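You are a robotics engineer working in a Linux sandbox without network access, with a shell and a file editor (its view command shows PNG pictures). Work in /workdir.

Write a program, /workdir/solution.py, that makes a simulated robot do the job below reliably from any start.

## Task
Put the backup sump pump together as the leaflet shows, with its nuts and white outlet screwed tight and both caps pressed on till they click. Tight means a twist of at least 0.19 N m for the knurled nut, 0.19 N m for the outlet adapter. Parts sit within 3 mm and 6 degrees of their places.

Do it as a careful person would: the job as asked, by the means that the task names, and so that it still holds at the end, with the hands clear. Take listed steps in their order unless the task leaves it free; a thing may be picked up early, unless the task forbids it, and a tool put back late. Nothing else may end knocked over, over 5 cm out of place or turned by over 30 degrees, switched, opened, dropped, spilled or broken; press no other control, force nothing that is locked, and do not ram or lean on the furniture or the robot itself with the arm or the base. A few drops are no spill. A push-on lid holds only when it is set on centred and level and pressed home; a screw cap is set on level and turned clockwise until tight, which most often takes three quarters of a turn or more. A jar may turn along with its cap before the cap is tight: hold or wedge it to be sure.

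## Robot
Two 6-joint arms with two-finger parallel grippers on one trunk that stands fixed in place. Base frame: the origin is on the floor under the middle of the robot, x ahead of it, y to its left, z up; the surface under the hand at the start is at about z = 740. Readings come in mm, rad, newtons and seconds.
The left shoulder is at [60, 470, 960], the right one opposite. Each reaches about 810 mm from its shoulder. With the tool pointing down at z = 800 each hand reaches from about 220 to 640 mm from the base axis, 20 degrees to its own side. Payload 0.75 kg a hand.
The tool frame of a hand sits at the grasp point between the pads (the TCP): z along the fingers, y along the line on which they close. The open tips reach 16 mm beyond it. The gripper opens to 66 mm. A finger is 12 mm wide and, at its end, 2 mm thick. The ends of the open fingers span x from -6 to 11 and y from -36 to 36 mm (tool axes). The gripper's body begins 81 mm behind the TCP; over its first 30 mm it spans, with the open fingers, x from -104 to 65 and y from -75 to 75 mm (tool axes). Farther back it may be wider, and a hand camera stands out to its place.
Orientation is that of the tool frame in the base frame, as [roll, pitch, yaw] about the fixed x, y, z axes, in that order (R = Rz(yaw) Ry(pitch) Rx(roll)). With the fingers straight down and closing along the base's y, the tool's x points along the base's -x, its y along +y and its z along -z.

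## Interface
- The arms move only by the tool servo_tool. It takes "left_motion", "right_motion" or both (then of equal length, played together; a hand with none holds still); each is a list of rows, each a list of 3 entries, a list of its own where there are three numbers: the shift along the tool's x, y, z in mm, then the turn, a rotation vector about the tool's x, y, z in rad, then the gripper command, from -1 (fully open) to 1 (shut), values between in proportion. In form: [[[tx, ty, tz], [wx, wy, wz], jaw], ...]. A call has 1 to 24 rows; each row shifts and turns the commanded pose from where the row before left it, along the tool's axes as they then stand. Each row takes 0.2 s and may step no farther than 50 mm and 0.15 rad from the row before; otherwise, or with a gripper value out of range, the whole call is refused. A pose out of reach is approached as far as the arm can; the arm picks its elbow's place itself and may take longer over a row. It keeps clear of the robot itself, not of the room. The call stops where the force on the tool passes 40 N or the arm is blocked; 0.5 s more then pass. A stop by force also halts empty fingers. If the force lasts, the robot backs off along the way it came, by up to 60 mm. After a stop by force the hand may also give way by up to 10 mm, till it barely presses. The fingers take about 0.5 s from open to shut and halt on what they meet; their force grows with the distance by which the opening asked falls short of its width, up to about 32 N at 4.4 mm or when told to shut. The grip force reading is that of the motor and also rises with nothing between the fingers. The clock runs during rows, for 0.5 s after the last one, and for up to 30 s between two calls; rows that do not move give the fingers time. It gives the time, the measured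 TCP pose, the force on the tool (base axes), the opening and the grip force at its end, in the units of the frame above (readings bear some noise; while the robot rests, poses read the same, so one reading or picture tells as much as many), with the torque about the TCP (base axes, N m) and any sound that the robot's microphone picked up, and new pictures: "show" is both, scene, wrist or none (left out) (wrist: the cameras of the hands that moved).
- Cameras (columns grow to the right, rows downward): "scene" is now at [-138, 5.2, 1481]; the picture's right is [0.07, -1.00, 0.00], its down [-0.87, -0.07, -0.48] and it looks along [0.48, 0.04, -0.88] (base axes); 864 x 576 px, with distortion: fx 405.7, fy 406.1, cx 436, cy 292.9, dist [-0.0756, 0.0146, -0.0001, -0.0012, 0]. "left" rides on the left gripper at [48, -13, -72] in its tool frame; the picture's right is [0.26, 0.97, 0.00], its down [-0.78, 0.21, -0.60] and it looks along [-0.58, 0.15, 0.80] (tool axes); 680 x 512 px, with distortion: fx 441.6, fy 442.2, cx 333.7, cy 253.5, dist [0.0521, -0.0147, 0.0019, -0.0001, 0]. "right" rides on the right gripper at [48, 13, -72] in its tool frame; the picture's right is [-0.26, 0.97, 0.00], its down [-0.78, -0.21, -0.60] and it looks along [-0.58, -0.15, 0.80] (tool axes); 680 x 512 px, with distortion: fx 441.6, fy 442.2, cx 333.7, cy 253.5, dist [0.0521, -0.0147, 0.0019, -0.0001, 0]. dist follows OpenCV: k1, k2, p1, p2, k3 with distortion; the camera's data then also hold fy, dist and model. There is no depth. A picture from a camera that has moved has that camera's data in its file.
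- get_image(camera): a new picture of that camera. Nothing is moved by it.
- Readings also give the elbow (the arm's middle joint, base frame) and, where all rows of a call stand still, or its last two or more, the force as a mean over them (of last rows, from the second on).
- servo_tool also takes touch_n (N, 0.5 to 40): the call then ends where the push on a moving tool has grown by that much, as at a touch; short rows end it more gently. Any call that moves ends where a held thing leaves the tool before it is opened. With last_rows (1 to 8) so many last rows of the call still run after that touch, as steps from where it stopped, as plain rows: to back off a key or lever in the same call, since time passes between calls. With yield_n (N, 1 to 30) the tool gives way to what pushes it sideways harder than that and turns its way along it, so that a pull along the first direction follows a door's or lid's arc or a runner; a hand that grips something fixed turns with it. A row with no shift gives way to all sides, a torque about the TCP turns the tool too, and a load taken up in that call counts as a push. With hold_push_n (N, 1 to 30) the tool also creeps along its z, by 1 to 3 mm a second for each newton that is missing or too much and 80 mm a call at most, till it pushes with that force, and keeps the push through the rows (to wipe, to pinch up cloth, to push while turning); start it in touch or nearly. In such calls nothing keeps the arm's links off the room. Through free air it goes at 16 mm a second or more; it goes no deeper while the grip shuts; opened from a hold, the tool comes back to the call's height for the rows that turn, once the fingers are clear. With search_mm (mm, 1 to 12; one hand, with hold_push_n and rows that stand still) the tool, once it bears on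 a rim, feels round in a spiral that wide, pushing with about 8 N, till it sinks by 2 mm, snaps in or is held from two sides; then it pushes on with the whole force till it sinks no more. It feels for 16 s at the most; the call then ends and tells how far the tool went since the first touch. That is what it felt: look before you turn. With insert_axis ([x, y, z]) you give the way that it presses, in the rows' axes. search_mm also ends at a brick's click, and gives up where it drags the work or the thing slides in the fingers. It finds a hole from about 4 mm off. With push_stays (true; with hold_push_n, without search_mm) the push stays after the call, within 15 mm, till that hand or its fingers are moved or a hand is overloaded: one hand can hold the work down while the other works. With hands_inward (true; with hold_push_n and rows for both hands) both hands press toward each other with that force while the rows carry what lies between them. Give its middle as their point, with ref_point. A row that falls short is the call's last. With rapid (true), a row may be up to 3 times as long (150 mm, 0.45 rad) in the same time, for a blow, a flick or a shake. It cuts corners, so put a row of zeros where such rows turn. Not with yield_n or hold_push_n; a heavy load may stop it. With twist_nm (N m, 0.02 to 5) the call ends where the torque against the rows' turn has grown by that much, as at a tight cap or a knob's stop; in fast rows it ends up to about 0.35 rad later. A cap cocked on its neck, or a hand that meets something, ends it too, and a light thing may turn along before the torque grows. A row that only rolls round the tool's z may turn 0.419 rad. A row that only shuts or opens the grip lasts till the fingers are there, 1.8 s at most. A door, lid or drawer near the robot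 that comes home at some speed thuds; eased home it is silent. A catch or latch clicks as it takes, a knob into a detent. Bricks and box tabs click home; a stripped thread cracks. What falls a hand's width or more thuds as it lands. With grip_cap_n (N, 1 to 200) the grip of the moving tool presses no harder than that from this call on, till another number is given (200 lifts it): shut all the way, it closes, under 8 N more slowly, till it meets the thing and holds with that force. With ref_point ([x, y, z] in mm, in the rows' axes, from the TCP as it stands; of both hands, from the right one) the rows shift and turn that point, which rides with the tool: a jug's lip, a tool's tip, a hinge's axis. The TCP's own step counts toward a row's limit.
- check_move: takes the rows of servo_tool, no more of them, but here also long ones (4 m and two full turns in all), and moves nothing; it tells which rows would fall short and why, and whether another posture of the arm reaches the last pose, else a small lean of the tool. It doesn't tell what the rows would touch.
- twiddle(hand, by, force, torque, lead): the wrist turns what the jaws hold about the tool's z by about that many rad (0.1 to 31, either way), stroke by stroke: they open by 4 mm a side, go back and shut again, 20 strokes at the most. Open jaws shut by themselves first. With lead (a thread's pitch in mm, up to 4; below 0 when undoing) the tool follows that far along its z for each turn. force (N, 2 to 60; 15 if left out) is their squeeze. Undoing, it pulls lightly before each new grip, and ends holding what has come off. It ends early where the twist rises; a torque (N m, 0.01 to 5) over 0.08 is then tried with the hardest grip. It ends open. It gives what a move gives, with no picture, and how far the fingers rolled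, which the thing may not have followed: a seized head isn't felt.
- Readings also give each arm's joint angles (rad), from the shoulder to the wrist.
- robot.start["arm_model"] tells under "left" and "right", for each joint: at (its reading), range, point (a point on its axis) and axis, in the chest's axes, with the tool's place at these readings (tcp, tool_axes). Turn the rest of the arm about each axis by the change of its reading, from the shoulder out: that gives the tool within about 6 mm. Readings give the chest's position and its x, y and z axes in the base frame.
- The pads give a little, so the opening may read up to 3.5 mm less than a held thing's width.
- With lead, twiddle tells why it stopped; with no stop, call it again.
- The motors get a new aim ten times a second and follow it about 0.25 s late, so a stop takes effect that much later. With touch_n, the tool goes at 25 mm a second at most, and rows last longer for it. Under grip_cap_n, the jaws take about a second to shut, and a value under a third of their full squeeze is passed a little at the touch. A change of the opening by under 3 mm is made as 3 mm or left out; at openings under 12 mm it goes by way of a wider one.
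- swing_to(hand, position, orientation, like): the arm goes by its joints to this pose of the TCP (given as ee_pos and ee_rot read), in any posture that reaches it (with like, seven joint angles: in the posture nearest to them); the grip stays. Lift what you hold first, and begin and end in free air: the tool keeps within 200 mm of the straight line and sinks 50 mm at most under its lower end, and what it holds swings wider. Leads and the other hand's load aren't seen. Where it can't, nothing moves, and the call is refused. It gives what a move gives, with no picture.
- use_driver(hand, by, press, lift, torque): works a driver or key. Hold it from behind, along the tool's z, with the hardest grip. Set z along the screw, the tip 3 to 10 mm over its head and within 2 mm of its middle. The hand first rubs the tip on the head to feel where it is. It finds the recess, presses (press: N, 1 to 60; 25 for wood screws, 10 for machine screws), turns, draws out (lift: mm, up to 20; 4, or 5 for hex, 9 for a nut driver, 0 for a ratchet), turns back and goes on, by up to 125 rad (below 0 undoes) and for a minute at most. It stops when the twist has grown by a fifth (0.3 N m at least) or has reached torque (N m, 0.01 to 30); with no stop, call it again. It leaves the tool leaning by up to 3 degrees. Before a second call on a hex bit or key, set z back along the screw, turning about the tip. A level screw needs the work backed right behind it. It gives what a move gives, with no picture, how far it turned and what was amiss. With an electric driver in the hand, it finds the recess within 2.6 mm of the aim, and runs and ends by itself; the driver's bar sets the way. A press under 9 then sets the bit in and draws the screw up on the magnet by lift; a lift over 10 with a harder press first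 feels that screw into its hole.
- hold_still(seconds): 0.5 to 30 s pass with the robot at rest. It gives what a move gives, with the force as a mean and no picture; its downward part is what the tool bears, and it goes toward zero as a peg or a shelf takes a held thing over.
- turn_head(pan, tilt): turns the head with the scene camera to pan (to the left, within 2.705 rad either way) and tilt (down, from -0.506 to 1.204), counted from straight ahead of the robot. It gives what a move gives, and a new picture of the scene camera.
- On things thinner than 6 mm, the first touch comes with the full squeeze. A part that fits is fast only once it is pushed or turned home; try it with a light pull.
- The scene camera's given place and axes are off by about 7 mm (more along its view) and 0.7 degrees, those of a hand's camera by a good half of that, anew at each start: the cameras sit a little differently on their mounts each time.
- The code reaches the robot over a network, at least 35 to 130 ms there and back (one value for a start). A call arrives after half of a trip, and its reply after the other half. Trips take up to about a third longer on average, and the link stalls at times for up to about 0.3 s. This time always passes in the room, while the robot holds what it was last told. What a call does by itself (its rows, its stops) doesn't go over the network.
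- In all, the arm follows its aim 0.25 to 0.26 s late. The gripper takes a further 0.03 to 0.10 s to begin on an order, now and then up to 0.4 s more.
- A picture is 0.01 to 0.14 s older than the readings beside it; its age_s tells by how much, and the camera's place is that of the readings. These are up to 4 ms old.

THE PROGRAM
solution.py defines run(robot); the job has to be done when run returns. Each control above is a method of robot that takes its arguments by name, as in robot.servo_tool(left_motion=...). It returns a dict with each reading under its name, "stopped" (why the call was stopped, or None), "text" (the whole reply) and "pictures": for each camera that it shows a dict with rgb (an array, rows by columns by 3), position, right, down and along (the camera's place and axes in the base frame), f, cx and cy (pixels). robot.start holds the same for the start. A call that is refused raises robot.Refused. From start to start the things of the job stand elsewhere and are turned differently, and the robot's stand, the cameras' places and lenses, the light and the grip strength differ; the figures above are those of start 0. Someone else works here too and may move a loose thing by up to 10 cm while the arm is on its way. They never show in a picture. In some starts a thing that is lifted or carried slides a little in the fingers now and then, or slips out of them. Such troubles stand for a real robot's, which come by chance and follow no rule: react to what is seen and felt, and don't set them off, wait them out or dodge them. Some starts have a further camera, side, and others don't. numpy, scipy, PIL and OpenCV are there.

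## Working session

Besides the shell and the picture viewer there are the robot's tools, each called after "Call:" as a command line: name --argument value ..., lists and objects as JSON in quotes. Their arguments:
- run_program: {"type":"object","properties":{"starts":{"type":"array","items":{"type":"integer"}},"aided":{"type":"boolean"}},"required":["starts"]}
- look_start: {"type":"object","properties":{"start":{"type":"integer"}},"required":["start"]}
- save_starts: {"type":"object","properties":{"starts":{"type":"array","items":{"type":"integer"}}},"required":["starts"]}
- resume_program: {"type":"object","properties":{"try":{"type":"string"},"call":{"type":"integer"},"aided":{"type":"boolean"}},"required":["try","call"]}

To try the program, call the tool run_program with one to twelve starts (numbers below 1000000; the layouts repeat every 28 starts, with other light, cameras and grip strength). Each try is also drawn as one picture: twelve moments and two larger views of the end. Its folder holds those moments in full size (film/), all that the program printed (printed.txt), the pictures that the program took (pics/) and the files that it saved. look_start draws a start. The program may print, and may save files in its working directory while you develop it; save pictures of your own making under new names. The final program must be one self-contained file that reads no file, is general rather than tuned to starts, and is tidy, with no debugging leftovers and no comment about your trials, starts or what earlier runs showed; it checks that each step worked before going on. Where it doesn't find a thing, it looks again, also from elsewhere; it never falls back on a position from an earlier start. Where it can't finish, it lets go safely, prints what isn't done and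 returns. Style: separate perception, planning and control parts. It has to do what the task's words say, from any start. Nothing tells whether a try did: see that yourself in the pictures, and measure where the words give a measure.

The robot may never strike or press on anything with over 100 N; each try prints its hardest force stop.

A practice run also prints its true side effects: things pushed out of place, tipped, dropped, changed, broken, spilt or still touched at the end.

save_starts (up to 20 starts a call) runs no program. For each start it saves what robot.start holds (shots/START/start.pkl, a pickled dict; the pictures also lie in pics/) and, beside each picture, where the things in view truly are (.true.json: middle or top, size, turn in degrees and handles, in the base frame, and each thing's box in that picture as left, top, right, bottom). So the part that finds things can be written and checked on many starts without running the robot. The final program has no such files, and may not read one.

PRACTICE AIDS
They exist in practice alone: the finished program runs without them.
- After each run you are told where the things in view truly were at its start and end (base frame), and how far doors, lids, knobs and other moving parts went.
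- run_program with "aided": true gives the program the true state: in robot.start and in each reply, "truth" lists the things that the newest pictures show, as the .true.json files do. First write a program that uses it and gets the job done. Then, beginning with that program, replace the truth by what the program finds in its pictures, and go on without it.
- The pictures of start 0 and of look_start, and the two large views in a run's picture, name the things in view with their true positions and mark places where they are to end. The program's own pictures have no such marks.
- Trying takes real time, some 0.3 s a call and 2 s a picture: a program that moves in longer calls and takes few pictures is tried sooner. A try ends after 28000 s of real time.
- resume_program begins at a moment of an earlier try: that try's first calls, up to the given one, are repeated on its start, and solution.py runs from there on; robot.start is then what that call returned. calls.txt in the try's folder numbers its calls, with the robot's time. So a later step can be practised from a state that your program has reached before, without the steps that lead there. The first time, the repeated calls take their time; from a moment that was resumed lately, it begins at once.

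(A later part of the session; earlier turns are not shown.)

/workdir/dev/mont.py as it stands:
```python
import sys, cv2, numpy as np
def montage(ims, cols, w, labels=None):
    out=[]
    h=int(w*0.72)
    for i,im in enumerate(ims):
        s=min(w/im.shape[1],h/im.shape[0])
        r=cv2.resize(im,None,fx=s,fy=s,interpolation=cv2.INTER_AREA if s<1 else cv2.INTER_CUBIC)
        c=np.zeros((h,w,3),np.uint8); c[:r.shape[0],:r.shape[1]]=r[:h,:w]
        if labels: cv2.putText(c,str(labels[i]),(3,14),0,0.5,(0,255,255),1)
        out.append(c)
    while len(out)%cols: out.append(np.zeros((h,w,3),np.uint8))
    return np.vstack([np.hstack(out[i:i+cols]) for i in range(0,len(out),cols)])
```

View /workdir/runs/057_start1027/film.png

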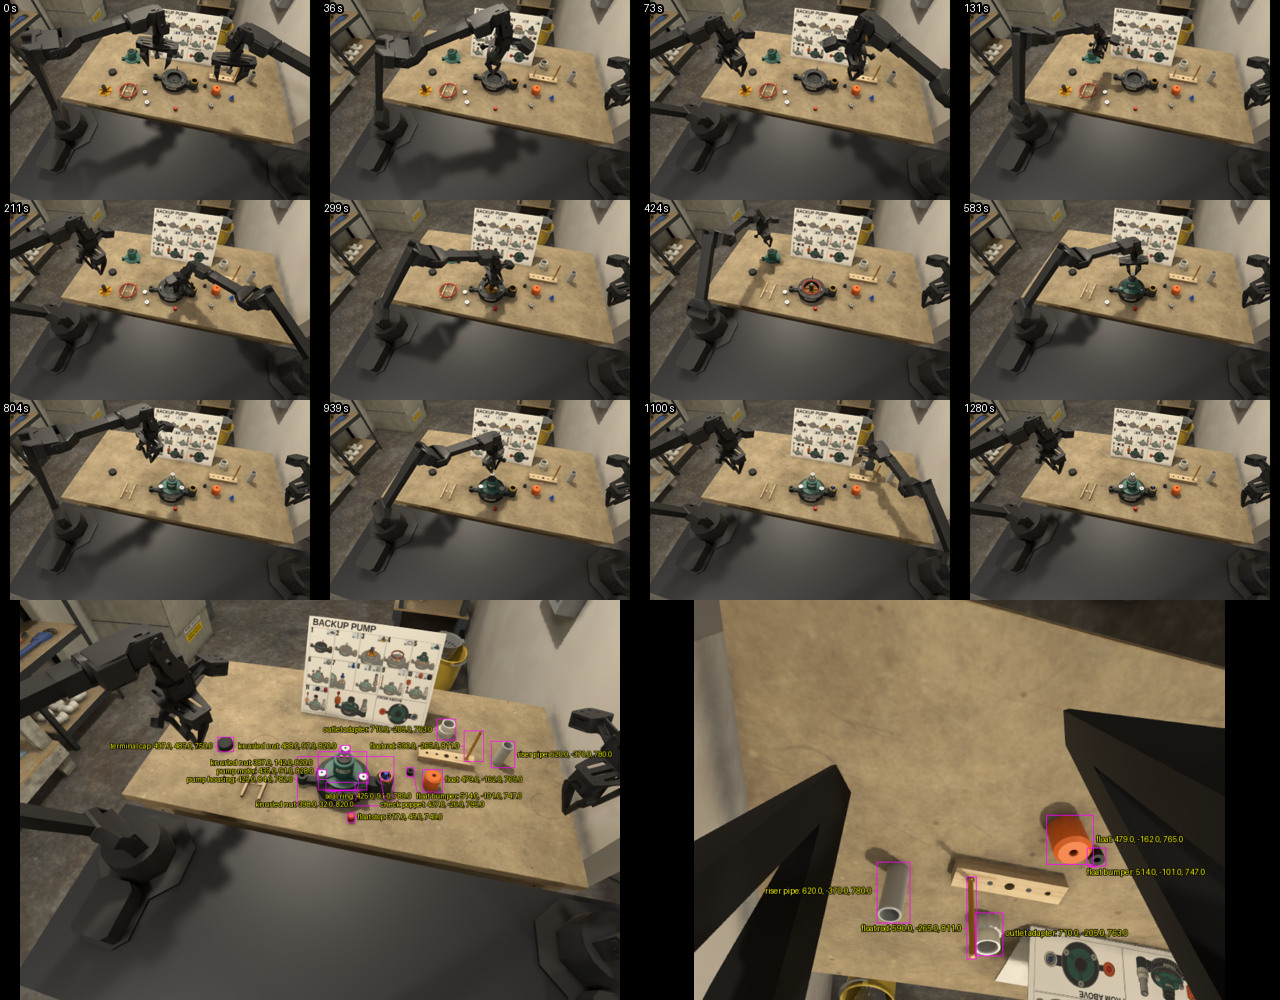

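```bash
cd /workdir/dev; cat src/70_skills.py
```

```text
# ======================================================================================
# Control: looking and handling
# ======================================================================================

DROPS = np.array([0, 4, 8, 14])


class Scout:
    """Moves the hands about and keeps the world's estimate true to their pictures."""

    def __init__(self, robot):
        self.world = World(['housing', 'rack'] + [seat.name for seat in SEATS])
        self.housing, self.arms = self.world['housing'], self.world.arms
        self.rig, self.bench, self.chance = Rig(robot, self.world), Bench(), np.random.default_rng(0)

    def space(self, *but, other=None):
        return Space(self.world, self.bench, but, other=other)

    def held(self, hand):
        return next((thing for thing in self.world.known() if thing.carrier is self.arms[hand]), None)

    def travel(self, hand, tool, show=False):
        arm, thing = self.arms[hand], self.held(hand)
        if self.rig.drives[hand].adrift:
            self.rig.anchor(hand)
        spheres = hand_spheres(hand, max(arm.width, self.rig.drives[hand].opening))
        if thing:
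            spheres = np.vstack([spheres, part_spheres(thing.shape, thing.local)])
        for _ in range(8):
            path = plan_path(self.space(other=OTHER[hand]), arm, within_reach(arm, tool), spheres)
            if self.rig.follow(hand, path, still=2 * show, show=show):
                return
            if not self.rig.stopped_by_friction(hand):
                break
        raise Setback(f'the {hand} arm was stopped on its way', arm.tool()[:3, 3])

    def rise(self, hand, height, **options):
        goal = lift(height) @ self.arms[hand].tool()
        for _ in range(4):
            if self.rig.glide(hand, goal, **options) or not self.rig.stopped_by_friction(hand):
                break

    def park(self, hand):
        place = np.array([250, 370 * SIDE[hand], 1040])
        if norm(self.arms[hand].tool()[:3, 3] - place) > 40:
            self.travel(hand, shift(place) @ pointing(bearing(place - SHOULDER[hand]), 0))

    def make_way(self, hand):
        self.park(OTHER[hand])

    def settle(self, hand, goal, point, tolerance):
        """Nudge the tool till a point that rides on it is where the goal has it."""
        for _ in range(3):
            miss = spot(self.arms[hand].tool(), point) - spot(goal, point)
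            note('  settle', miss)
            if norm(miss * (1, 1, 0.4)) < tolerance:
                break
            self.rig.glide(hand, goal)

    def look(self, hand, *wanted):
        """Refine the estimate by a new picture. Returns the wanted things that it does not bear out."""
        picture = self.world.develop(hand, self.rig.picture(hand))
        mark(self, hand, picture)
        seen = self.world.observe(hand, picture, wanted)
        unseen = [thing for thing in wanted if thing not in seen and not self.world.regain(hand, picture, thing)]
        snap(self, hand, picture, seen, [thing for thing in wanted if thing not in seen and thing not in unseen])
        return unseen

    def expect(self, hand, *wanted):
        for thing in self.look(hand, *wanted):
            place = thing.place
            if thing.loose and thing.upset:
                self.world.lose(thing)
            thing.upset = thing.upset or thing.loose
            raise Setback(f'the {thing.name} is not seen where it should be', place)

    def study(self, hand, picture, least=0.0):
        """Go over a picture for what has gone from its place and for what is still to be found. Returns what is found."""
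        world = self.world
        mark(self, hand, picture)
        seen = world.observe(hand, world.develop(hand, picture))
        for thing in world.known():
            if thing.misses >= 2 and not (thing.fixed or thing.in_hand or world.regain(hand, picture, thing)):
                note('lost', thing.name)
                world.lose(thing)
        found = find_missing(world, self.bench, hand, picture, least)
        seen.update(found)
        if world['motor'] in seen and world['motor'].carrier is None:
            turn_motor_by_pins(world, hand, picture, world['motor'])
        snap(self, hand, picture, seen)
        return found

    def go_to_view(self, hand, tool):
        self.make_way(hand)
        self.rig.drives[hand].opening = OPEN
        self.travel(hand, tool, show=True)

    def vantage(self, thing):
        return close_view(self.space(thing), thing, [hand for hand in SIDE if not self.held(hand)], self.chance)

    def check_ends(self, hand, thing):
        if thing.name == 'rod' and self.world.find_ends(hand, self.world.develop(hand, self.rig.picture(hand)), thing):
            self.look(hand, thing)

    def inspect(self, thing):
        """Tell from close by how a part rests, which may not show from afar."""
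        hand, tool = self.vantage(thing)
        if hand is None:
            return
        self.go_to_view(hand, tool)
        picture, place, pose = self.rig.picture(hand), thing.middle, thing.pose
        self.world.lose(thing)
        mark(self, hand, picture)
        self.world.observe(hand, self.world.develop(hand, picture))
        if not find_on_bench(self.world, self.bench, hand, picture, thing, place):
            self.world.put(thing, pose, spread_of(5, 0.4, 0.01, 0.1))
            if not self.world.track(hand, picture, thing, 0.75, 0.85):
                self.world.lose(thing)
                thing.decoys.append(place)
        snap(self, hand, picture, {thing})
        if thing.known and thing.fallen:
            self.check_ends(hand, thing)
        note('  inspected', thing.name, thing.known and (thing.middle, np.degrees(tilt_of(thing.pose)), np.degrees(bearing(thing.pose[:3, 2]))))

    def take_first_views(self):
        """Learn how the cameras sit and how the arms err, from pictures of the whole bench top."""
        shots = []
        for hand in SIDE:
            self.rig.anchor(hand)
            self.park(hand)
        for hand, arm in self.arms.items():
            pictures = []
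            for (x, y), *way in FIRST_VIEWS:
                self.travel(hand, viewing(hand, np.array([x, y * SIDE[hand], TABLE]), *way), show=True)
                pictures.append(self.rig.picture(hand))
                shots.append((hand, arm.joints, pictures[-1]))
            arm.mount, arm.window = fit_mount(hand, pictures[:4]), pictures[-1]
            self.park(hand)
        for least in (15, 0):
            for hand, joints, picture in shots:
                self.world.moved(hand, joints, OPEN)
                self.study(hand, picture, least)
                if not least:
                    self.bench.add(self.world, hand, picture)
                picture.maps.clear()
        self.rig.read(self.rig.reply)
        self.bench.update(self.world)

    def survey(self):
        """Find the bench top and all the parts."""
        self.take_first_views()
        self.search(least=3)
        self.world['rack'].fixed = True

    def search(self, near=None, least=0):
        """Look from new places, at least that often, till all things are found."""
        last = None
        for count in range(28):
            missing = [thing for thing in self.world.things if thing.local is None]
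            if not missing and count >= least:
                return
            for thing in missing if count in (8, 18) else ():
                thing.upset, thing.decoys, self.bench.searched[:] = True, [], 0
            interest = self.bench.interest(near)
            views = {hand: best_view(self.space(), hand, arm.window, interest) for hand, arm in self.arms.items()
                     if not self.held(hand)}
            last = hand = max(views, key=lambda hand: views[hand][0] * (1.4 if hand == last else 1))
            note('search', [thing.name for thing in missing], hand, views[hand][0], views[hand][1][:3, 3])
            self.go_to_view(hand, views[hand][1])
            picture = self.rig.picture(hand)
            found = self.study(hand, picture)
            self.bench.add(self.world, hand, picture)
            self.bench.update(self.world)
            for thing in found:
                if thing.upset and thing.loose and len(thing.rests) > 1:
                    self.inspect(thing)
        raise DeadEnd('not found: ' + ', '.join(thing.name for thing in missing))


class Handler(Scout):
    """Picks parts up, sets them down, passes them from hand to hand, and drags the housing."""

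    def depth_of(self, thing, hold):
        """How far below a part's top the fingertips are in a hold."""
        up = thing.pose[2, :3] if thing.carrier is None else UP
        return ((thing.shape.hull - spot(hold, PAD_TIP)) @ up).max()

    def reach_for(self, hand, thing, hold, wider=0.0):
        """Bring the open fingers round a part along their own line, looking on the way."""
        above = min(self.depth_of(thing, hold), 28 if thing.name == 'housing' else np.inf)
        self.rig.drives[hand].opening = GRIPS[thing.name].opening + wider
        self.travel(hand, thing.pose @ hold @ lift(-above - 45), show=True)
        for back, step in ((above + 8, 12), (0, 7)):
            self.expect(hand, thing)
            if not back:
                self.settle(hand, thing.pose @ hold @ lift(-above - 8), PAD_TIP, 2.5)
            if not self.rig.glide(hand, thing.pose @ hold @ lift(-back), step, still=1, show=True):
                raise Setback(f'the fingers met something on their way to the {thing.name}', thing.place)
        self.look(hand, thing)
        self.settle(hand, thing.pose @ hold, PAD_TIP, 1.3)

    def pinch(self, hand, thing):
        grip = GRIPS[thing.name]
        self.rig.play(hand, opening=0)
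        thing.upset = thing.name != 'housing'
        note('  shut', thing.name, self.arms[hand].width, self.rig.reply[hand + '_finger_force'])
        if not grip.fits(self.arms[hand].width):
            self.rig.play(hand, opening=grip.opening)
            raise Setback(f'the fingers did not get the {thing.name}', thing.place)

    def take(self, hand, thing, hold):
        """Shut the fingers on a part, which they centre between them."""
        self.reach_for(hand, thing, hold)
        self.pinch(hand, thing)
        tool = self.arms[hand].tool()
        aside = (inverse(tool) @ thing.pose @ hold)[1, 3]
        self.world.put(thing, shift(-aside * tool[:3, 1]) @ thing.pose, spread_of(0.1, 0.1, 0.002, 0.02), self.arms[hand])
        self.world.let_slide(thing, SLIDING)

    def check_hold(self, hand, thing, *others, hidden=False):
        """Look at a held part, which may have slid in the fingers or out of them. One that may be hidden need only be felt."""
        if not GRIPS[thing.name].fits(self.arms[hand].width):
            raise Setback(f'the {thing.name} is not in the hand', thing.place)
        self.world.let_slide(thing)
        for unseen in self.look(hand, thing, *others):
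            if not hidden and (unseen is thing or unseen.misses):
                raise Setback(f'the {unseen.name} is not seen where it should be', unseen.place)

    def take_weight(self, hand, thing):
        """Let the arm bear a heavy part, after sliding it nearer if the shoulder could not lift it from where it stands."""
        arm, drive, mass = self.arms[hand], self.rig.drives[hand], GRIPS[thing.name].mass
        offset = plan_slide(self.space(), arm, thing)
        goal = shift(offset) @ arm.tool()
        drive.bear(mass / 2)
        for _ in range(4):
            note('  slide', offset, 'torque', shoulder_torque(arm.joints, mass), 'left', goal[:3, 3] - arm.tool()[:3, 3])
            if norm((goal - arm.tool())[:2, 3]) < 12:
                break
            self.rig.glide(hand, goal, 6, free=False, still=1)
        drive.bear(mass)

    def pick(self, hand, thing, hold):
        self.make_way(hand)
        self.take(hand, thing, hold)
        if GRIPS[thing.name].mass:
            self.take_weight(hand, thing)
        self.rise(hand, 40, step=10, still=1, show=True)
        self.check_hold(hand, thing)
        note('  in hand', to_twist(thing.local @ hold) * (1, 1, 1, 57, 57, 57))

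    def let_go(self, hand, thing, pose, covariance, carrier=None):
        """Open the fingers, take the part as left at a pose, and rise to look at it."""
        self.rig.play(hand, opening=min(self.arms[hand].width + 10, OPEN))
        self.rig.drives[hand].bear(0.0)
        self.world.put(thing, pose, covariance, carrier)
        self.rise(hand, self.depth_of(thing, inverse(pose) @ self.arms[hand].tool()) + 12, still=1, show=True)
        self.expect(hand, thing)

    def set_down(self, hand, thing, site):
        """Put a held part on the bench, or let it go just above if the fingertips stand out below it."""
        for site in lift(DROPS) @ site:
            spin = best_spin(self.space(), hand, thing, site, 40)
            if spin is not None:
                break
        else:
            raise Setback(f'the {thing.name} cannot be set down as it is held')
        self.travel(hand, lift(35) @ site @ spin @ inverse(thing.local), show=True)
        self.world.let_slide(thing)
        self.look(hand, thing)
        self.rig.glide(hand, lift(-1.5) @ site @ spin @ inverse(thing.local), 6, free=False)
        covariance = spread_of(4.0, 0.4, 0.01, 0.08) if lies(site) else spread_of(2.0, 0.3, 0.003, 0.03)
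        self.let_go(hand, thing, thing.at_rest(thing.pose), covariance)

    def shift_part(self, thing, leg):
        self.pick(leg.hand, thing, leg.hold)
        self.set_down(leg.hand, thing, leg.site)

    def hand_over(self, giver, thing, to_go):
        """Pass a part to the other hand in the air."""
        taker = OTHER[giver]
        cost, pose, hold = plan_meeting(self.space(), thing, giver, inverse(thing.local), to_go)
        note('  meeting', cost, pose is not None and (pose[:3, 3], np.degrees(tilt_of(pose)), np.degrees(np.pi - tilt_of(hold))))
        if np.isinf(cost):
            raise Setback(f'the {thing.name} cannot be passed on as it is held')
        self.make_way(giver)
        self.travel(giver, pose @ inverse(thing.local), show=True)
        self.check_hold(giver, thing)
        self.take(taker, thing, hold)
        self.rig.play(giver, opening=GRIPS[thing.name].width + 12)
        self.rig.glide(giver, self.arms[giver].tool() @ lift(-65))
        self.park(giver)
        self.check_hold(taker, thing)
        self.check_ends(taker, thing)
        note('  in hand', to_twist(thing.local @ hold) * (1, 1, 1, 57, 57, 57))

    def tug(self, hand, direction):
        """Draw the pinched housing a little way, by the wrist and the waist alone: the other joints' friction would stop the call."""
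        rig, arm, drive = self.rig, self.arms[hand], self.rig.drives[hand]
        joints, start = arm.joints, spot(arm.tool(), PAD_TIP)
        motion, used, stroke = tip_motion(joints), [0, 3, 4, 5], np.zeros(6)
        demands = np.array([motion[0], motion[1], motion[5], heading(joints[0]) @ motion[3:]])
        stroke[used] = np.linalg.solve(demands[:, used], np.r_[40 * direction[:2], 0, 0])
        force = np.where(stroke == 0, *[drive.bias_for(joints, pull * direction + 9 * UP) for pull in (4, 9)])
        rig.play(hand, [drive.at_ease(joints) + gone * stroke + share * force
                        for gone, share in ((0, 0.4), (0, 0.8), (0.2, 1), (0.4, 1), (0.6, 1), (0.8, 1), (1, 1))], still=1)
        rig.ease(hand)
        gone = (spot(arm.tool(), PAD_TIP) - start) * (1, 1, 0)
        rig.play(hand, opening=GRIPS['housing'].opening, show=True)
        self.world.put(self.housing, shift(gone) @ self.housing.pose, spread_of(5, 0.3, 0.003, 0.08))
        self.expect(hand, self.housing)
        note('  tug', hand, np.degrees(bearing(direction)), 'gone', gone, 'now', self.housing.place, np.degrees(bearing(self.housing.pose[:3, 0])))

    def draw_near(self):
        """Drag the housing to where the hands can work on it, moving aside the parts that are in its way."""
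        at_wall, hold, stuck = None, None, []
        for _ in range(30):
            tugs, blockers = plan_drag(self.world, self.bench, stuck)
            note('drag plan', [(hand[0], int(np.degrees(bearing(direction)))) for hand, direction, _ in tugs], [thing.name for thing in blockers])
            hand, direction, _ = tugs[0] if tugs and not blockers else (None,) * 3
            last, hold = hold, hand and plan_tug(self.space(), hand, direction, hold if hand == at_wall else None)
            if at_wall and (hand != at_wall or hold is None or norm(spot(hold, PAD_TIP) - spot(last, PAD_TIP)) > 25
                            or hold[:3, 1] @ last[:3, 1] < 0.9):
                self.rise(at_wall, 45)
                at_wall = None
            if blockers:
                leg = plan_clearing(self.world, self.bench, blockers[0], tugs)
                if np.isinf(leg.cost):
                    stuck.append(blockers[0])
                else:
                    self.shift_part(blockers[0], leg)
                continue
            if hold is None:
                return
            if at_wall:
                self.rig.glide(hand, self.housing.pose @ hold, 7, still=1)
            else:
                self.make_way(hand)
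                self.reach_for(hand, self.housing, hold)
            at_wall = hand
            self.pinch(hand, self.housing)
            self.tug(hand, direction)
        raise Setback('the housing does not come within reach')
```

```bash
cd /workdir/dev; cat pv.py; ls ../runs/057_start1027/pics | grep png | tail -52 | tr '\n' ' '; python pv.py 057_start1027 455 495
```

```text
"""python pv.py run a b : montage of the program's pictures numbered a..b"""
import sys,glob,cv2,os
from mont import montage
d=sorted(glob.glob(f'/workdir/runs/{sys.argv[1]}*'))[-1];a,b=map(int,sys.argv[2:4]);ims=[]
for f in sorted(glob.glob(d+'/pics/*.png'),key=lambda f:int(os.path.basename(f).split('_')[0])):
    if a<=int(os.path.basename(f).split('_')[0])<=b:
        im=(255*(cv2.imread(f)/255.)**.75).astype('uint8');cv2.putText(im,os.path.basename(f)[:-4],(5,28),0,1,(0,255,255),2);ims.append(im)
cols=2 if len(ims)<=4 else 3 if len(ims)<=9 else 4
cv2.imwrite('/workdir/view/a.png',montage(ims,cols,680 if cols<3 else 520 if cols==3 else 400))
431_left.png 432_left.png 434_left.png 436_left.png 437_left.png 439_left.png 441_left.png 442_left.png 450_left.png 455_right.png 456_right.png 460_right.png 462_right.png 464_right.png 465_right.png 466_right.png 467_right.png 468_right.png 470_right.png 474_right.png 475_right.png 476_right.png 490_right.png 491_right.png 493_right.png 494_right.png 495_right.png 509_right.png 510_right.png 511_right.png 512_right.png 513_right.png 518_right.png 519_right.png 521_right.png 523_right.png 524_right.png 529_right.png 530_right.png 531_right.png 532_right.png 533_right.png 545_right.png 546_right.png 549_right.png 550_right.png 551_right.png 556_right.png 557_right.png 559_right.png 560_right.png 561_right.png 
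```

```bash
cd /workdir/dev; cat src/50_plan.py
```

```text
# ======================================================================================
# Planning: holds, free space and paths
# ======================================================================================

JOINT_LOW = np.array([-2.9, -1.6, 0.0, -2.8, 0.18, -2.9])
JOINT_HIGH = np.array([2.9, 1.29, 2.9, 2.8, 2.1, 2.9])
LOWEST_SHOULDER, LEAST_BEND = 1.2, 0.28
EASY_TORQUE, LIFTING_TORQUE = 11.5, 12.7
DECK = (178.0, 885.0)
LEANS = np.radians([0, 10, 19, 27, 34, 41, 48, 54, -15, -30, -45])
SPINS = turn(Z, np.arange(24) * np.pi / 12)


@dataclass
class Grip:
    """The fingers meet a part this high, this far from their tips and this far from its axis.

    A part that is to be handed over may be taken at one of the lower heights. To be turned over, it is taken at the
    shallow height and depth, which leave room for the fingertips whichever way it rests.
    """
    width: float
    height: float
    depth: float
    offset: float = 0.0
    play: float = 20.0
    lower: tuple = ()
    shallow: tuple = ()
    widest: float = 0.0
    mass: float = 0.0

    @property
    def opening(self):
        return min(self.width + self.play, OPEN)

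    def fits(self, width):
        """Whether fingers that have shut to this width hold the part."""
        return self.width - 5 < width < max(self.width, self.widest) + 3

    def holds(self, leans=LEANS, spins=SPINS, height=None, depth=None, tilt=0.0):
        """Tool poses in the part's frame, for each lean and side and for each spin about the part's axis."""
        pinch = shift((depth or self.depth) * UP - PAD_TIP)
        sides = (self.offset, -self.offset) if self.offset else (0,)
        return np.array([spins @ shift((0, y, height or self.height)) @ turn(X, -np.sign(y) * tilt) @ pointing(0, lean) @ pinch
                         for lean in leans for y in sides])


GRIPS = {
    'housing': Grip(35, 35, 9, offset=58.5, play=18),
    'shaft': Grip(8, 68, 7, play=18, lower=(28,), shallow=(28, 3.5)),
    'impeller': Grip(24, 40, 10, shallow=(36, 5)),
    'ring': Grip(7.3, 4, 3.5, offset=49.3, play=16),
    'motor': Grip(56, 45, 13, mass=0.72),
    'nut': Grip(24.4, 11.5, 5.5, shallow=(9.5, 3.5)),
    'poppet': Grip(11.8, 33, 5.5, shallow=(25, 3.5)),
    'adapter': Grip(43, 37, 9, shallow=(15, 6), widest=51.6),
    'riser': Grip(33.4, 62, 13, lower=(22,), shallow=(45, 8)),
    'rod': Grip(8, 118, 11, lower=(52, 76), shallow=(76, 3.5)),
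    'bumper': Grip(22, 9, 5.5, shallow=(8, 3.5)),
    'float': Grip(48, 33, 11, shallow=(28, 7)),
    'cap': Grip(49.4, 10.5, 6.5, shallow=(9.5, 4)),
    'stop': Grip(20.8, 10.5, 6.5, shallow=(9.5, 3.5)),
}


def part_spheres(shape, pose):
    """Small spheres on the rims of a part's solids."""
    points = [(x, y, z) + radius * direction for x, y, _, radius, low, high in shape.solids
              for z in np.linspace(low, high, 2 + int((high - low) / 25))
              for direction in heading(np.linspace(0, 2 * np.pi, 4 + int(radius / 3), endpoint=False))]
    return np.c_[carry(pose, np.array(points)), np.zeros(len(points))]


def footprint(shape, pose):
    """Discs (x, y, top, radius) that cover a body as seen from above."""
    top = carry(pose, shape.hull)[:, Z].max()
    return [(*spot(pose, (x, y, z))[:2], top if lies(pose) else pose[2, 3] + high, radius)
            for x, y, _, radius, low, high in shape.solids
            for z in np.linspace(low, high, 1 + lies(pose) * int(2 + (high - low) / 25))]


def padded(spheres):
    """Radii of a hand's spheres, with an allowance that grows away from the fingertips."""
    return spheres[:, 3] + 0.035 * norm(spheres[:, :3] - FINGERTIP * UP)


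class Space:
    """What a hand has to keep clear of: bodies (shape, pose), and the other hand if that is named."""

    def __init__(self, world, bench, but=(), extra=(), other=None):
        self.world, self.bench, self.other = world, bench, other
        self.bodies = [(thing.shape, thing.pose) for thing in world.known(but) if not thing.in_hand] + list(extra)

    def distance(self, points, limit=70.0):
        """Signed distance of points from all things, the bench top, the tall furniture and the robot's deck."""
        x, _, z = points.T
        nearest = np.minimum(z - TABLE + 3, corner_distance(x - DECK[0], z - DECK[1]))
        nearest = np.minimum(nearest, self.bench.at(self.bench.room, points))
        for shape, pose in self.bodies:
            hull = carry(pose, shape.hull)
            near = np.flatnonzero(((points > hull.min(0) - limit) & (points < hull.max(0) + limit)).all(1))
            nearest[near] = np.minimum(nearest[near], shape.distance(carry(inverse(pose), points[near])))
        if self.other:
            arm = self.world.arms[self.other]
            spheres, local = hand_spheres(self.other, arm.width), carry(inverse(arm.tool()), points)
            near = np.flatnonzero(norm(local) < 300)
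            nearest[near] = np.minimum(nearest[near], (cdist(local[near], spheres[:, :3]) - padded(spheres)).min(1))
        return nearest

    def clearance(self, tools, spheres):
        """The least gap of the spheres at each tool pose."""
        centres = carry(tools, spheres[:, :3])
        return (self.distance(centres.reshape(-1, 3)).reshape(centres.shape[:-1]) - padded(spheres)).min(-1)

    def posture_cost(self, hand, tools, least_bend=LEAST_BEND):
        """How awkward the arm is at each tool pose: much so if it would fall a little short, infinitely if far."""
        joints, bend = self.world.arms[hand].readings_for(tools)
        shoulder, forearm, wrist, roll = (joints[..., i] for i in (1, 3, 4, 5))
        cost = (6 * np.maximum(0, 0.6 - bend) + 50 * np.maximum(0, shoulder - 1.12) + 0.5 * forearm ** 2 + 0.12 * roll ** 2
                + 2 * np.maximum(0, 0.8 - wrist) + 15 * np.maximum(0, 0.42 - wrist) + 1.2 * tilt_of(tools @ turn(Y, np.pi))
                + 12 * (shoulder > LOWEST_SHOULDER))
        reached = (bend > least_bend) & ((joints > JOINT_LOW) & (joints < JOINT_HIGH)).all(-1)
        return np.where(reached, cost, np.inf)

    def cost(self, hand, tools, width, rise, mass=0.0, least_bend=LEAST_BEND):
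        """Cost of being at each tool pose, and that much above it, with the fingers this wide; infinite if it can't be."""
        cost = np.maximum(self.posture_cost(hand, tools, least_bend), self.posture_cost(hand, lift(rise) @ tools, least_bend))
        if mass:
            cost += 2.5 * np.maximum(0, shoulder_torque(self.world.arms[hand].readings_for(tools)[0], mass) - EASY_TORQUE)
        reached = np.isfinite(cost)
        cost[reached] += gap_cost(self.clearance(tools[reached], hand_spheres(hand, width)))
        before_lens = np.c_[carry(nominal_mount(hand), np.outer((0, 12, 24), UP)), np.zeros(3)]
        cost[reached] += 0.5 * np.clip(10 - self.clearance(tools[reached], before_lens), 0, 15)
        return cost

    def taking_cost(self, hand, tools, grip):
        """Cost of coming to each tool pose along the fingers' line, and of lifting a part from there."""
        cost = self.cost(hand, tools, grip.opening, 40, grip.mass)
        leaning = np.isfinite(cost) & (tools[..., 2, 2] > -0.85)
        for back in (40, 80):
            cost[leaning] += gap_cost(self.clearance(tools[leaning] @ lift(-back), hand_spheres(hand, grip.opening))) / 2
        return cost


def gap_cost(gap):
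    return np.where(gap > 0.5, 0.35 * np.maximum(0, 7 - gap), 20 - 5 * gap) + np.where(gap > -2, 0, np.inf)


def cheapest(cost):
    return np.unravel_index(np.argmin(cost), np.shape(cost))


def between(start, end, step, angle=0.1):
    """Poses along the straight way from one pose to another, without the first."""
    offset, twist = end[:3, 3] - start[:3, 3], to_twist(inverse(start) @ end)
    count = int(max(norm(offset) / step, norm(twist[3:]) / angle)) + 1
    return np.array([shift(offset * k) @ start @ from_twist(np.r_[0, 0, 0, twist[3:] * k])
                     for k in np.arange(1, count + 1) / count])


def within_reach(arm, tool):
    """A tool pose, drawn towards the shoulder as far as the arm needs."""
    inward = heading(bearing(SHOULDER[arm.hand] - spot(tool, (0, 0, -HAND_LENGTH))))
    options = shift(np.outer(np.arange(0, 200, 2.0), inward)) @ tool
    joints, bend = arm.readings_for(options)
    return options[np.argmax((bend > 0.6 * LEAST_BEND) & (joints[:, 1] < LOWEST_SHOULDER + 0.012))]


def plan_path(space, arm, goal, spheres):
    """Joint readings along a way to a tool pose: direct if that is clear, else up, over and down."""
    start, best = arm.tool(), (-np.inf, None)
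    for height in (0, 800, 830, 870, 910, 950, 1000, 1060):
        up, over = (within_reach(arm, lift(max(0.0, height - tool[2, 3])) @ tool) for tool in (start, goal))
        rising, sinking = (arm.readings_for(between(a, b, 25))[0] for a, b in ((start, up), (over, goal)))
        first, last = rising[-1], arm.readings_for(over)[0]
        count = int(np.abs((last - first) * (1.6, 1.6, 1.2, 1, 1, 0.8)).max() / 0.05) + 1
        joints = np.vstack([rising, np.linspace(first, last, count + 1)[1:], sinking])
        joints[:, 4] = np.minimum(joints[:, 4], JOINT_HIGH[4] + 0.04)
        tools = arm.tool(joints)
        from_ends = np.minimum(norm(tools[:, :3, 3] - start[:3, 3]), norm(tools[:, :3, 3] - goal[:3, 3]))
        gaps = space.clearance(np.array([start, *tools]), spheres)
        wanted = np.minimum(min(gaps[0], gaps[-1]) - 2 + 0.12 * from_ends, 28)
        spare = (gaps[1:] - wanted).min()
        best = max(best, (spare, joints), key=lambda option: option[0])
        if spare >= 0:
            break
    return best[1]


FIRST_VIEWS = (((470, 300), 350, -0.1, 1.3), ((640, 220), 430, 0.2, 0.5), ((600, -50), 450, 0.3, -0.3),
               ((330, -50), 420, 0.0, 0.6), ((340, 170), 400, -0.25, -0.7))


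def viewing(hand, targets, distance, lean, spin):
    """Tool poses from which the hand's camera has these points in view, above the gap between the fingers."""
    sight = spot(nominal_mount(hand), unit(np.array([0, -0.25, 1])) * distance)
    return shift(targets) @ pointing(bearing(targets - SHOULDER[hand]), lean) @ turn(Z, spin * SIDE[hand]) @ shift(-sight)


def close_view(space, thing, hands, chance):
    """The hand and the tool pose for a close look at a part, one of the good ones by chance; None if no hand gets near it."""
    options = []
    for hand in hands:
        ways = list(itertools.product((180, 220, 270), (-0.3, 0.1, 0.4, 0.7), (-0.7, 0.0, 0.7, 1.3)))
        tools = np.array([viewing(hand, thing.middle, *way) for way in ways])
        eyes = (tools @ nominal_mount(hand))[:, :3, 3]
        sight = space.distance(np.linspace(thing.middle + 25 * UP, eyes, 12).reshape(-1, 3)).reshape(12, -1)[1:].min(0)
        cost = space.posture_cost(hand, tools) + 0.04 * np.array(ways)[:, 0] + 0.3 * np.maximum(0, 22 - sight)
        cost += chance.uniform(0, 3, len(cost))
        cost[space.clearance(tools, hand_spheres(hand, OPEN)) < 20] = np.inf
        options += [(cost.min(), hand, tools[cost.argmin()])] if np.isfinite(cost.min()) else []
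    return min(options, key=lambda option: option[0], default=[None] * 3)[1:]


def best_view(space, hand, window, interest):
    """The tool pose whose picture, masked like the window, shows most of what is of interest; and how much."""
    points, weights = space.bench.points[::4, ::4].reshape(-1, 3), interest[::4, ::4].ravel()
    points, weights = (values[weights > 0.02 * weights.max()] for values in (points, weights))
    targets = space.bench.points[8::14, 8::14].reshape(-1, 3)
    ways = itertools.product((300, 400), (-0.3, 0.1, 0.5), (-0.7, 0.3, 1.3))
    tools = np.concatenate([viewing(hand, targets, *way) for way in ways])
    tools = tools[space.posture_cost(hand, tools) < 3]
    tools = tools[space.clearance(tools, hand_spheres(hand, OPEN)) > 25]
    gains = np.array([well_shown(window, carry(to_camera, points)) @ weights for to_camera in inverse(tools @ nominal_mount(hand))])
    return gains.max(), tools[gains.argmax()]


# ======================================================================================
# Planning: how each part gets to its seat
# ======================================================================================

RESTAGING, HANDING_OVER = 5.0, 7.0
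STROKE_STEP = np.radians(5)
MEETING_PLACE = np.array([370.0, 0.0, 990.0])


@dataclass
class Seat:
    """A part's place in the frame of the part that takes it, with heights above that place.

    At the entry the two parts first meet, and at the release the fingers let go. A part with a pitch is then screwed
    down, and one that clicks is pressed on. One that lies farther to the side than the slack has missed its seat.
    """
    name: str
    base: str
    place: tuple
    entry: float
    release: float = 0.0
    pitch: float = 0.0
    clicks: bool = False
    slack: float = 2.5

    def admits(self, offset):
        """Whether a held part whose foot is seen at this offset from the seat has got past the entry."""
        down = offset[2] < self.release + 3
        return offset[2] < max(self.entry - 3.5, self.release + 1) and norm(offset[:2]) < self.slack + (4 if down else 1)


SEATS = [
    Seat('shaft', 'housing', (0, 0, 6), 18), Seat('impeller', 'shaft', (0, 0, 18), 58),
    Seat('ring', 'housing', (0, 0, 46), 4, 4, slack=14), Seat('motor', 'housing', (0, 0, 52), 32),
    *[Seat('nut', 'housing', (x, y, 72), 12, 6, pitch=1.0) for x, y in STUDS],
    Seat('poppet', 'housing', (*OUTLET, 36), 18), Seat('adapter', 'housing', (*OUTLET, 50), 12, 7, pitch=2.2),
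    Seat('riser', 'adapter', (0, 0, 25), 22), Seat('rod', 'housing', (*SOCKET, 8), 22),
    Seat('bumper', 'rod', (0, 0, 22), 113, 4), Seat('float', 'rod', (0, 0, 36), 99),
    Seat('cap', 'motor', (0, 0, 62), 11, 3, clicks=True), Seat('stop', 'rod', (0, 0, 125), 10, 2, clicks=True),
]


@dataclass
class Leg:
    """One carry of a part: the hand, its pose in the part's frame, and where to: 'goal', 'bench' or 'hand'."""
    cost: float
    hand: str = None
    hold: np.ndarray = None
    to: str = 'goal'
    site: np.ndarray = None


def blindness(hand, name, holds):
    """Cost of holds in which the camera misses the part's foot, or looks so level that a dark or white part hardly shows."""
    cameras = holds @ nominal_mount(hand)
    _, y, z = np.moveaxis(inverse(cameras)[..., :3, 3], -1, 0)
    elevation, off_plumb = np.arctan2(-y, z), np.pi - tilt_of(cameras)
    poor, blind = (elevation < 0.3) | (elevation > 0.47), (elevation < 0.17) | (elevation > 0.58)
    return (8 * np.clip(np.abs(elevation) - 0.42, 0, 0.3) + (name in IN_RACK) * (2 * poor + 14 * blind)
            + (name in ('adapter', 'bumper', 'cap')) * 45 * np.maximum(0, off_plumb - 1.1))


def delivery_costs(space, thing, goal, rise):
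    """For each hand and each of a part's usual holds, the cost of bringing the part down to a goal."""
    grip = GRIPS[thing.name]
    holds = grip.holds()
    costs = np.array([space.cost(hand, goal @ holds, grip.width + 8, rise, grip.mass) + blindness(hand, thing.name, holds[:, :1])
< truncated lines 296-342 >
...n(holds), np.inf)
    for giver_back, taker_back in ((0, 0), (0, 25), (0, 55), (25, 0), (55, 0)):
        centres = carry(holds @ lift(-taker_back), taking[:, :3]).reshape(-1, 3)
        distances = cdist(centres, carry(given @ lift(-giver_back), giving[:, :3])) - padded(giving)
        gaps = np.minimum(gaps, (distances.min(1).reshape(len(holds), len(taking)) - padded(taking)).min(1))
    cost = cost + gap_cost(gaps - 2)
    best = np.argsort(cost)[:30]
    if not len(best) or np.isinf(cost[best[0]]):
        return np.inf, None, None
    aims = np.concatenate([pointing(np.arange(12) * np.pi / 6, lean) for lean in (0.25, 0.6, 0.95, 1.3)])
    tools = (shift(MEETING_PLACE) @ aims[:, None] @ SPINS[::2]).reshape(-1, 4, 4)
    tools = tools[space.posture_cost(giver, tools) < 5]
    takers = tools[:, None] @ inverse(given) @ holds[best]
    crossing = sum(np.maximum(0, 70 - SIDE[hand] * spot(poses, -HAND_LENGTH * UP)[..., 1])
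                   for hand, poses in ((giver, tools[:, None]), (taker, takers)))
    total = (space.posture_cost(giver, tools)[:, None] + cost[best] + 0.05 * crossing
             + np.maximum(space.posture_cost(taker, takers), space.posture_cost(taker, takers @ lift(-70))))
    offer, hold = cheapest(total)
    return total.min(), tools[offer] @ inverse(given), holds[best[hold]]


def plan_handover(space, thing, to_go):
    """The cheapest way to pick a part up so that the other hand can take it over."""
    grip, options = GRIPS[thing.name], []
    for hand, height in itertools.product(SIDE, grip.lower):
        holds = grip.holds(np.r_[LEANS, np.radians([64, 75])], height=height)
        costs = space.taking_cost(hand, thing.pose @ holds, grip)
        options += [(row.min(), hand, circuit[row.argmin()]) for row, circuit in zip(costs, holds) if np.isfinite(row.min())]
    legs = [Leg(cost + HANDING_OVER + plan_meeting(space, thing, hand, hold, to_go)[0], hand, hold, 'hand')
            for cost, hand, hold in options]
    return min(legs, key=lambda leg: leg.cost, default=Leg(np.inf))


def free_spots(space, thing, remoteness, count=8):
    """Poses on the bare bench top with room for the fingers, the least remote first."""
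    points = space.bench.points[::3, ::3].reshape(-1, 3)
    points = points[space.bench.at(space.bench.bare, points) > thing.shape.radius + 14]
    for body in space.bodies:
        for x, y, top, radius in footprint(*body):
            points = points[norm(points[:, :2] - (x, y)) > radius + thing.shape.radius + 16 + 0.25 * min(top - TABLE, 160)]
    spots = []
    while len(points) and len(spots) < count:
        spots.append(points[remoteness(points).argmin()])
        points = points[norm(points - spots[-1]) > 55]
    return [shift(place) for place in spots]


def lying_sites(space, thing, spots):
    """The poses at these spots in which a part has room to lie on its side."""
    def has_room(site):
        outline = carry(site, thing.shape.hull) * (1, 1, 0) + (TABLE + 40) * UP
        return space.bench.at(space.bench.bare, outline).min() > 14 and space.distance(outline).min() > 25

    return list(filter(has_room, (site @ spin @ rest for site in spots for spin in SPINS[::2] for rest in thing.rests[1:2])))


def plan_righting(space, thing, to_go, lay=False):
    """The first carry on the cheapest way to get a fallen part upright, onto the bench or into the other hand.

    With lay, the part is upright, and is to be laid down where it can later be righted.
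    """
    grip = GRIPS[thing.name]
    holds = grip.holds(np.radians(np.arange(-175, 180, 10)), SPINS, *grip.shallow)

    def costs(site, most_askew=0.15):
        tools, cost = site @ holds, np.full((2, *holds.shape[:2]), np.inf)
        askew = np.abs(tools[..., 2, 1])
        apt = (askew < most_askew) & (tools[..., 2, 2] < -0.3)
        cost[:, apt] = [space.taking_cost(hand, tools[apt], grip) + 20 * askew[apt] for hand in SIDE]
        return cost

    spots = free_spots(space, thing, lambda points: reach_to(points).max(0), 7)
    spots += free_spots(space, thing, lambda points: norm(points - thing.place) + reach_to(points).min(0), 2)
    ends = [] if thing.name in IN_RACK else spots
    sites, taking = ends + lying_sites(space, thing, spots), costs(thing.pose, 0.6)
    tables = np.array([costs(site).min(-1, keepdims=True) for site in sites]).reshape(-1, 2, len(holds), 1)
    passing = np.full(tables.shape[1:], np.inf)
    leg = first_leg(holds, taking, passing, sites, tables, ends=ends)
    if leg.cost < 30:
        return leg
    easy = np.minimum(tables.min(0, initial=np.inf), taking.min(-1, keepdims=True)) < 12
    for index, lean, _ in np.argwhere(easy):
        passing[index, lean] = HANDING_OVER + plan_meeting(space, thing, list(SIDE)[index], holds[lean, 0], to_go)[0]
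    if lay and sites:
        remaining = (tables + passing).min((1, 2, 3))
        return first_leg(holds, taking, np.full(passing.shape, np.inf), sites, tables + remaining[:, None, None, None], ends=sites)
    return Leg(np.inf) if lay else first_leg(holds, taking, passing, sites, tables, 'hand', ends)


def reach_to(points):
    """Level distances of points from the left and the right shoulder."""
    return np.array([norm((points - shoulder)[..., :2]) for shoulder in SHOULDER.values()])


def plan_route(space, thing, goal, rise):
    """The first carry on the cheapest of all routes to a goal."""
    to_go = delivery_costs(space, thing, goal, rise)
    if thing.fallen:
        leg = plan_righting(space, thing, to_go)
    else:
        spots = [] if thing.name in IN_RACK else free_spots(space, thing, lambda points: reach_to(points).max(0))
        leg = plan_leg(space, thing, to_go, spots)
        if leg.cost > to_go.min() + HANDING_OVER + 4:
            leg = min(leg, plan_handover(space, thing, to_go), key=lambda option: option.cost)
    note('leg', thing.name, leg.hand, leg.to, leg.cost, 'goal', to_go.min((1, 2)), 'lean', leg.hold is not None and np.degrees(np.pi - tilt_of(leg.hold)))
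    return leg


def find_hindrance(world, bench, thing, goal, rise, cost):
    """The neighbour without which a part's route would cost much less; None if there is none."""
    neighbours = sorted((other for other in world.known([thing]) if other.loose), key=lambda other: norm(other.place - thing.place))
    return next((other for other in neighbours[:3]
                 if plan_route(Space(world, bench, [other]), thing, goal, rise).cost < cost - 12), None)


def plan_push(space, thing):
    """The hand, and its pose in a part's frame, whose shut fingertips best press on the part's top."""
    holds = Grip(0, thing.shape.height, 0).holds(LEANS[:6])
    cost = np.array([space.cost(hand, thing.pose @ holds, 0, 30) + 4 * tilt_of(holds @ turn(Y, np.pi)) for hand in SIDE])
    best = cheapest(cost)
    return (list(SIDE)[best[0]], holds[best[1:]]) if np.isfinite(cost[best]) else (None, None)


def plan_centring(space, site, offset):
    """The hand, and its pose in the ring's seat, that pinches the seat's lip and the side of the ring that stands off it."""
    aside = norm(offset[:2])
    holds = Grip(12 + aside, 5, 3.5, offset=47 + aside / 2).holds()
    askew = 1 - unit(spot(holds, PAD_TIP) * (1, 1, 0)) @ heading(bearing(offset))
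    cost = np.array([space.cost(hand, site @ holds, GRIPS['ring'].opening + aside, 40) + 30 * askew for hand in SIDE])
    best = cheapest(cost)
    return (list(SIDE)[best[0]], holds[best[1:]]) if np.isfinite(cost[best]) else (None, None)


def plan_slide(space, arm, thing):
    """The shift along the bench top that brings a heavy part to where the arm that holds it can lift it."""
    grip, tool = GRIPS[thing.name], arm.tool()
    spheres = np.vstack([hand_spheres(arm.hand, grip.width), part_spheres(thing.shape, thing.local)])
    directions = heading(bearing(SHOULDER[arm.hand] - thing.place) + np.radians(np.arange(-45, 46, 15)))
    offsets = directions[:, None] * np.arange(0, 200, 10.0)[:, None]
    tools = shift(offsets) @ tool
    gaps = space.clearance(lift(12) @ tools, spheres)
    free = np.minimum.accumulate(gaps, 1) > min(gaps[0, 0] - 1, 6)
    cost = np.maximum(shoulder_torque(arm.readings_for(tools)[0], grip.mass), LIFTING_TORQUE) + 0.002 * norm(offsets)
    return offsets[cheapest(np.where(free, cost, np.inf))]


def best_spin(space, hand, thing, site, rise):
    """The turn about its axis with which a held part is best brought to a site; None if there is no way.

    The arm may stretch a little more than was planned, since no part sits in the fingers quite as planned.
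    """
    spins = turn(Z, np.arange(48) * np.pi / 24) if thing.shape.round else SPINS[:1]
    tools = site @ spins @ inverse(thing.local)
    cost = space.cost(hand, tools, GRIPS[thing.name].width + 8, rise, least_bend=0.7 * LEAST_BEND) + 20 * np.abs(tools[:, 2, 1])
    return spins[cost.argmin()] if np.isfinite(cost.min()) else None


def plan_stroke(space, name, site):
    """The hand and the tool poses, in the site's frame, of the widest clockwise stroke on a screw part; and its cost."""
    grip, options = GRIPS[name], []
    holds = grip.holds(LEANS[:4], turn(Z, -np.arange(72) * STROKE_STEP)) @ shift((1.5, 0, 0))
    for hand, circuit in itertools.product(SIDE, holds):
        cost = space.cost(hand, site @ circuit, grip.width + 7, 15)
        order = np.roll(np.arange(len(circuit)), -cost.argmax())
        runs, count = ndimage.label(cost[order] < 5.5)
        for run in (order[runs == label] for label in range(1, count + 1)):
            run = run[max(0, len(run) - 29) // 2:][:29]
            options.append((40 / len(run) + 0.5 * cost[run].mean() + 6 * tilt_of(circuit[0] @ turn(Y, np.pi)), hand, circuit[run]))
    return min(options, key=lambda option: option[0], default=(np.inf, None, None))


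# ======================================================================================
# Planning: drawing the housing within reach
# ======================================================================================

TUG, TUG_SKEWS, TUG_REACH = 28.0, np.radians([-26, 0, 26]), 695.0
SCREW_REACH, CARRY_REACH = 580.0, 555.0


def plan_drag(world, bench, stuck=()):
    """The cheapest series of tugs (hand, direction, pose) on the housing, and the parts that are in its way.

    The housing is too heavy to lift, and a hand can only draw it roughly towards its own shoulder.
    """
    housing = world['housing']
    things = world.known([housing])
    discs = np.array([(x, y, TABLE, radius + (24 if thing.shape.radius < 45 else 8), index)
                      for index, thing in enumerate(things) for x, y, _, radius in footprint(thing.shape, thing.pose)]
                     + [(*bench.rest, 72, len(things))])
    prices = [np.inf if thing in stuck or thing.name in ('rack', 'ring', *IN_RACK) else 1.5 + 5 * GRIPS[thing.name].mass
              for thing in things]
    prices, axes = prices + [np.inf], housing.pose[:3, :2]
    screws = np.vstack([STUDS, OUTLET]) @ axes.T

    def depths(place):
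        local = (discs[:, :3] - place) @ axes
        return discs[:, 3] - housing.shape.distance(np.c_[local, np.full(len(local), 10.0)])

    def awkwardness(place):
        return ((np.maximum(0, reach_to(place + screws).min(0) - SCREW_REACH) ** 2).sum() / 150
                + np.maximum(0, reach_to(place).min(0) - 520) * 0.01
                + np.maximum(0, reach_to(place)[np.argmin(reach_to(world['motor'].place))] - CARRY_REACH) ** 2 / 200)

    allowed = np.maximum(depths(housing.place) + 1, 0)
    routes = [(0.0, housing.place, (), frozenset())]
    best = (awkwardness(housing.place), (), frozenset())
    for _ in range(10):
        onward = {}
        for (cost, place, tugs, blockers), hand, skew in itertools.product(routes, SIDE, TUG_SKEWS):
            direction = heading(bearing(SHOULDER[hand] - place) + skew)
            there = place + TUG * direction
            if norm((place - SHOULDER[hand])[:2]) > TUG_REACH or bench.at(bench.margin, there) < 80:
                continue
            met = frozenset(discs[depths(there) > allowed, 4].astype(int)) - blockers
            cost += 0.4 + 0.3 * abs(skew) + sum(prices[index] for index in met) + 0.7 * bool(tugs and tugs[-1][0] != hand)
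            cell = (hand, *np.rint(there[:2] / 12))
            if cost < min(best[0], onward.get(cell, (np.inf,))[0]):
                onward[cell] = (cost, there, tugs + ((hand, direction, shift(there - housing.place) @ housing.pose),), blockers | met)
        routes = list(onward.values())
        best = min([best] + [(cost + awkwardness(place), *rest) for cost, place, *rest in routes], key=lambda option: option[0])
    return best[1], [things[index] for index in best[2]]


def plan_removal(world, bench, thing, reserved, user):
    """The carry that takes a part to a near spot that is clear of reserved bodies and that a hand reaches easily."""
    if thing.fallen:
        return plan_righting(Space(world, bench, extra=reserved), thing, np.full((2, len(LEANS), len(SPINS)), np.inf))
    spots = free_spots(Space(world, bench, [thing], reserved), thing,
                       lambda points: norm(points - thing.place) + 3 * np.maximum(0, reach_to(points)[user] - 560), 6)
    space, legs = Space(world, bench), []
    for rank, site in enumerate(spots):
        site = site @ turn(Z, bearing(thing.pose[:3, 0]))
        leg = plan_leg(space, thing, delivery_costs(Space(world, bench, [thing]), thing, site, 40))
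        legs.append(Leg(leg.cost + 0.5 * rank, leg.hand, leg.hold, 'bench', site))
    return min(legs, key=lambda leg: leg.cost, default=Leg(np.inf))


def plan_clearing(world, bench, thing, tugs):
    """The carry that takes a part out of the housing's way, towards the hand that will need it."""
    seat = next(seat for seat in SEATS if seat.name == thing.name)
    way = [(SHAPES['housing'], shift(offset) @ pose) for _, _, pose in tugs for offset in 22 * heading(np.arange(4) * np.pi / 2)]
    tower = {'adapter': OUTLET, 'rod': SOCKET}.get(seat.base, seat.place[:2])
    return plan_removal(world, bench, thing, way, np.argmin(reach_to(spot(tugs[-1][2], (*tower, 0)))))


def plan_tug(space, hand, direction, last=None):
    """The hold on the chamber's wall for a tug in a direction, best like the last one; None if there is none."""
    housing, grip = space.world['housing'], GRIPS['housing']
    holds = np.concatenate([grip.holds(np.radians(np.arange(-30, 31, 10)), turn(Z, np.arange(48) * np.pi / 24), tilt=tilt)
                            for tilt in (0.07, 0.15)]).reshape(-1, 4, 4)
    tools = housing.pose @ holds
    askew = 1 - unit((spot(tools, PAD_TIP) - housing.place) * (1, 1, 0)) @ direction
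    cost = (space.cost(hand, tools, grip.opening, 40) + 14 * askew + 12 * np.abs(tools[:, 2, 1])
            + 4 * np.maximum(0, 1.1 - space.world.arms[hand].readings_for(tools)[1]))
    if last is not None:
        cost += 1.0 * (np.abs(holds - last).max((1, 2)) > 1e-6)
    return holds[cost.argmin()] if cost.min() < 20 else None
```

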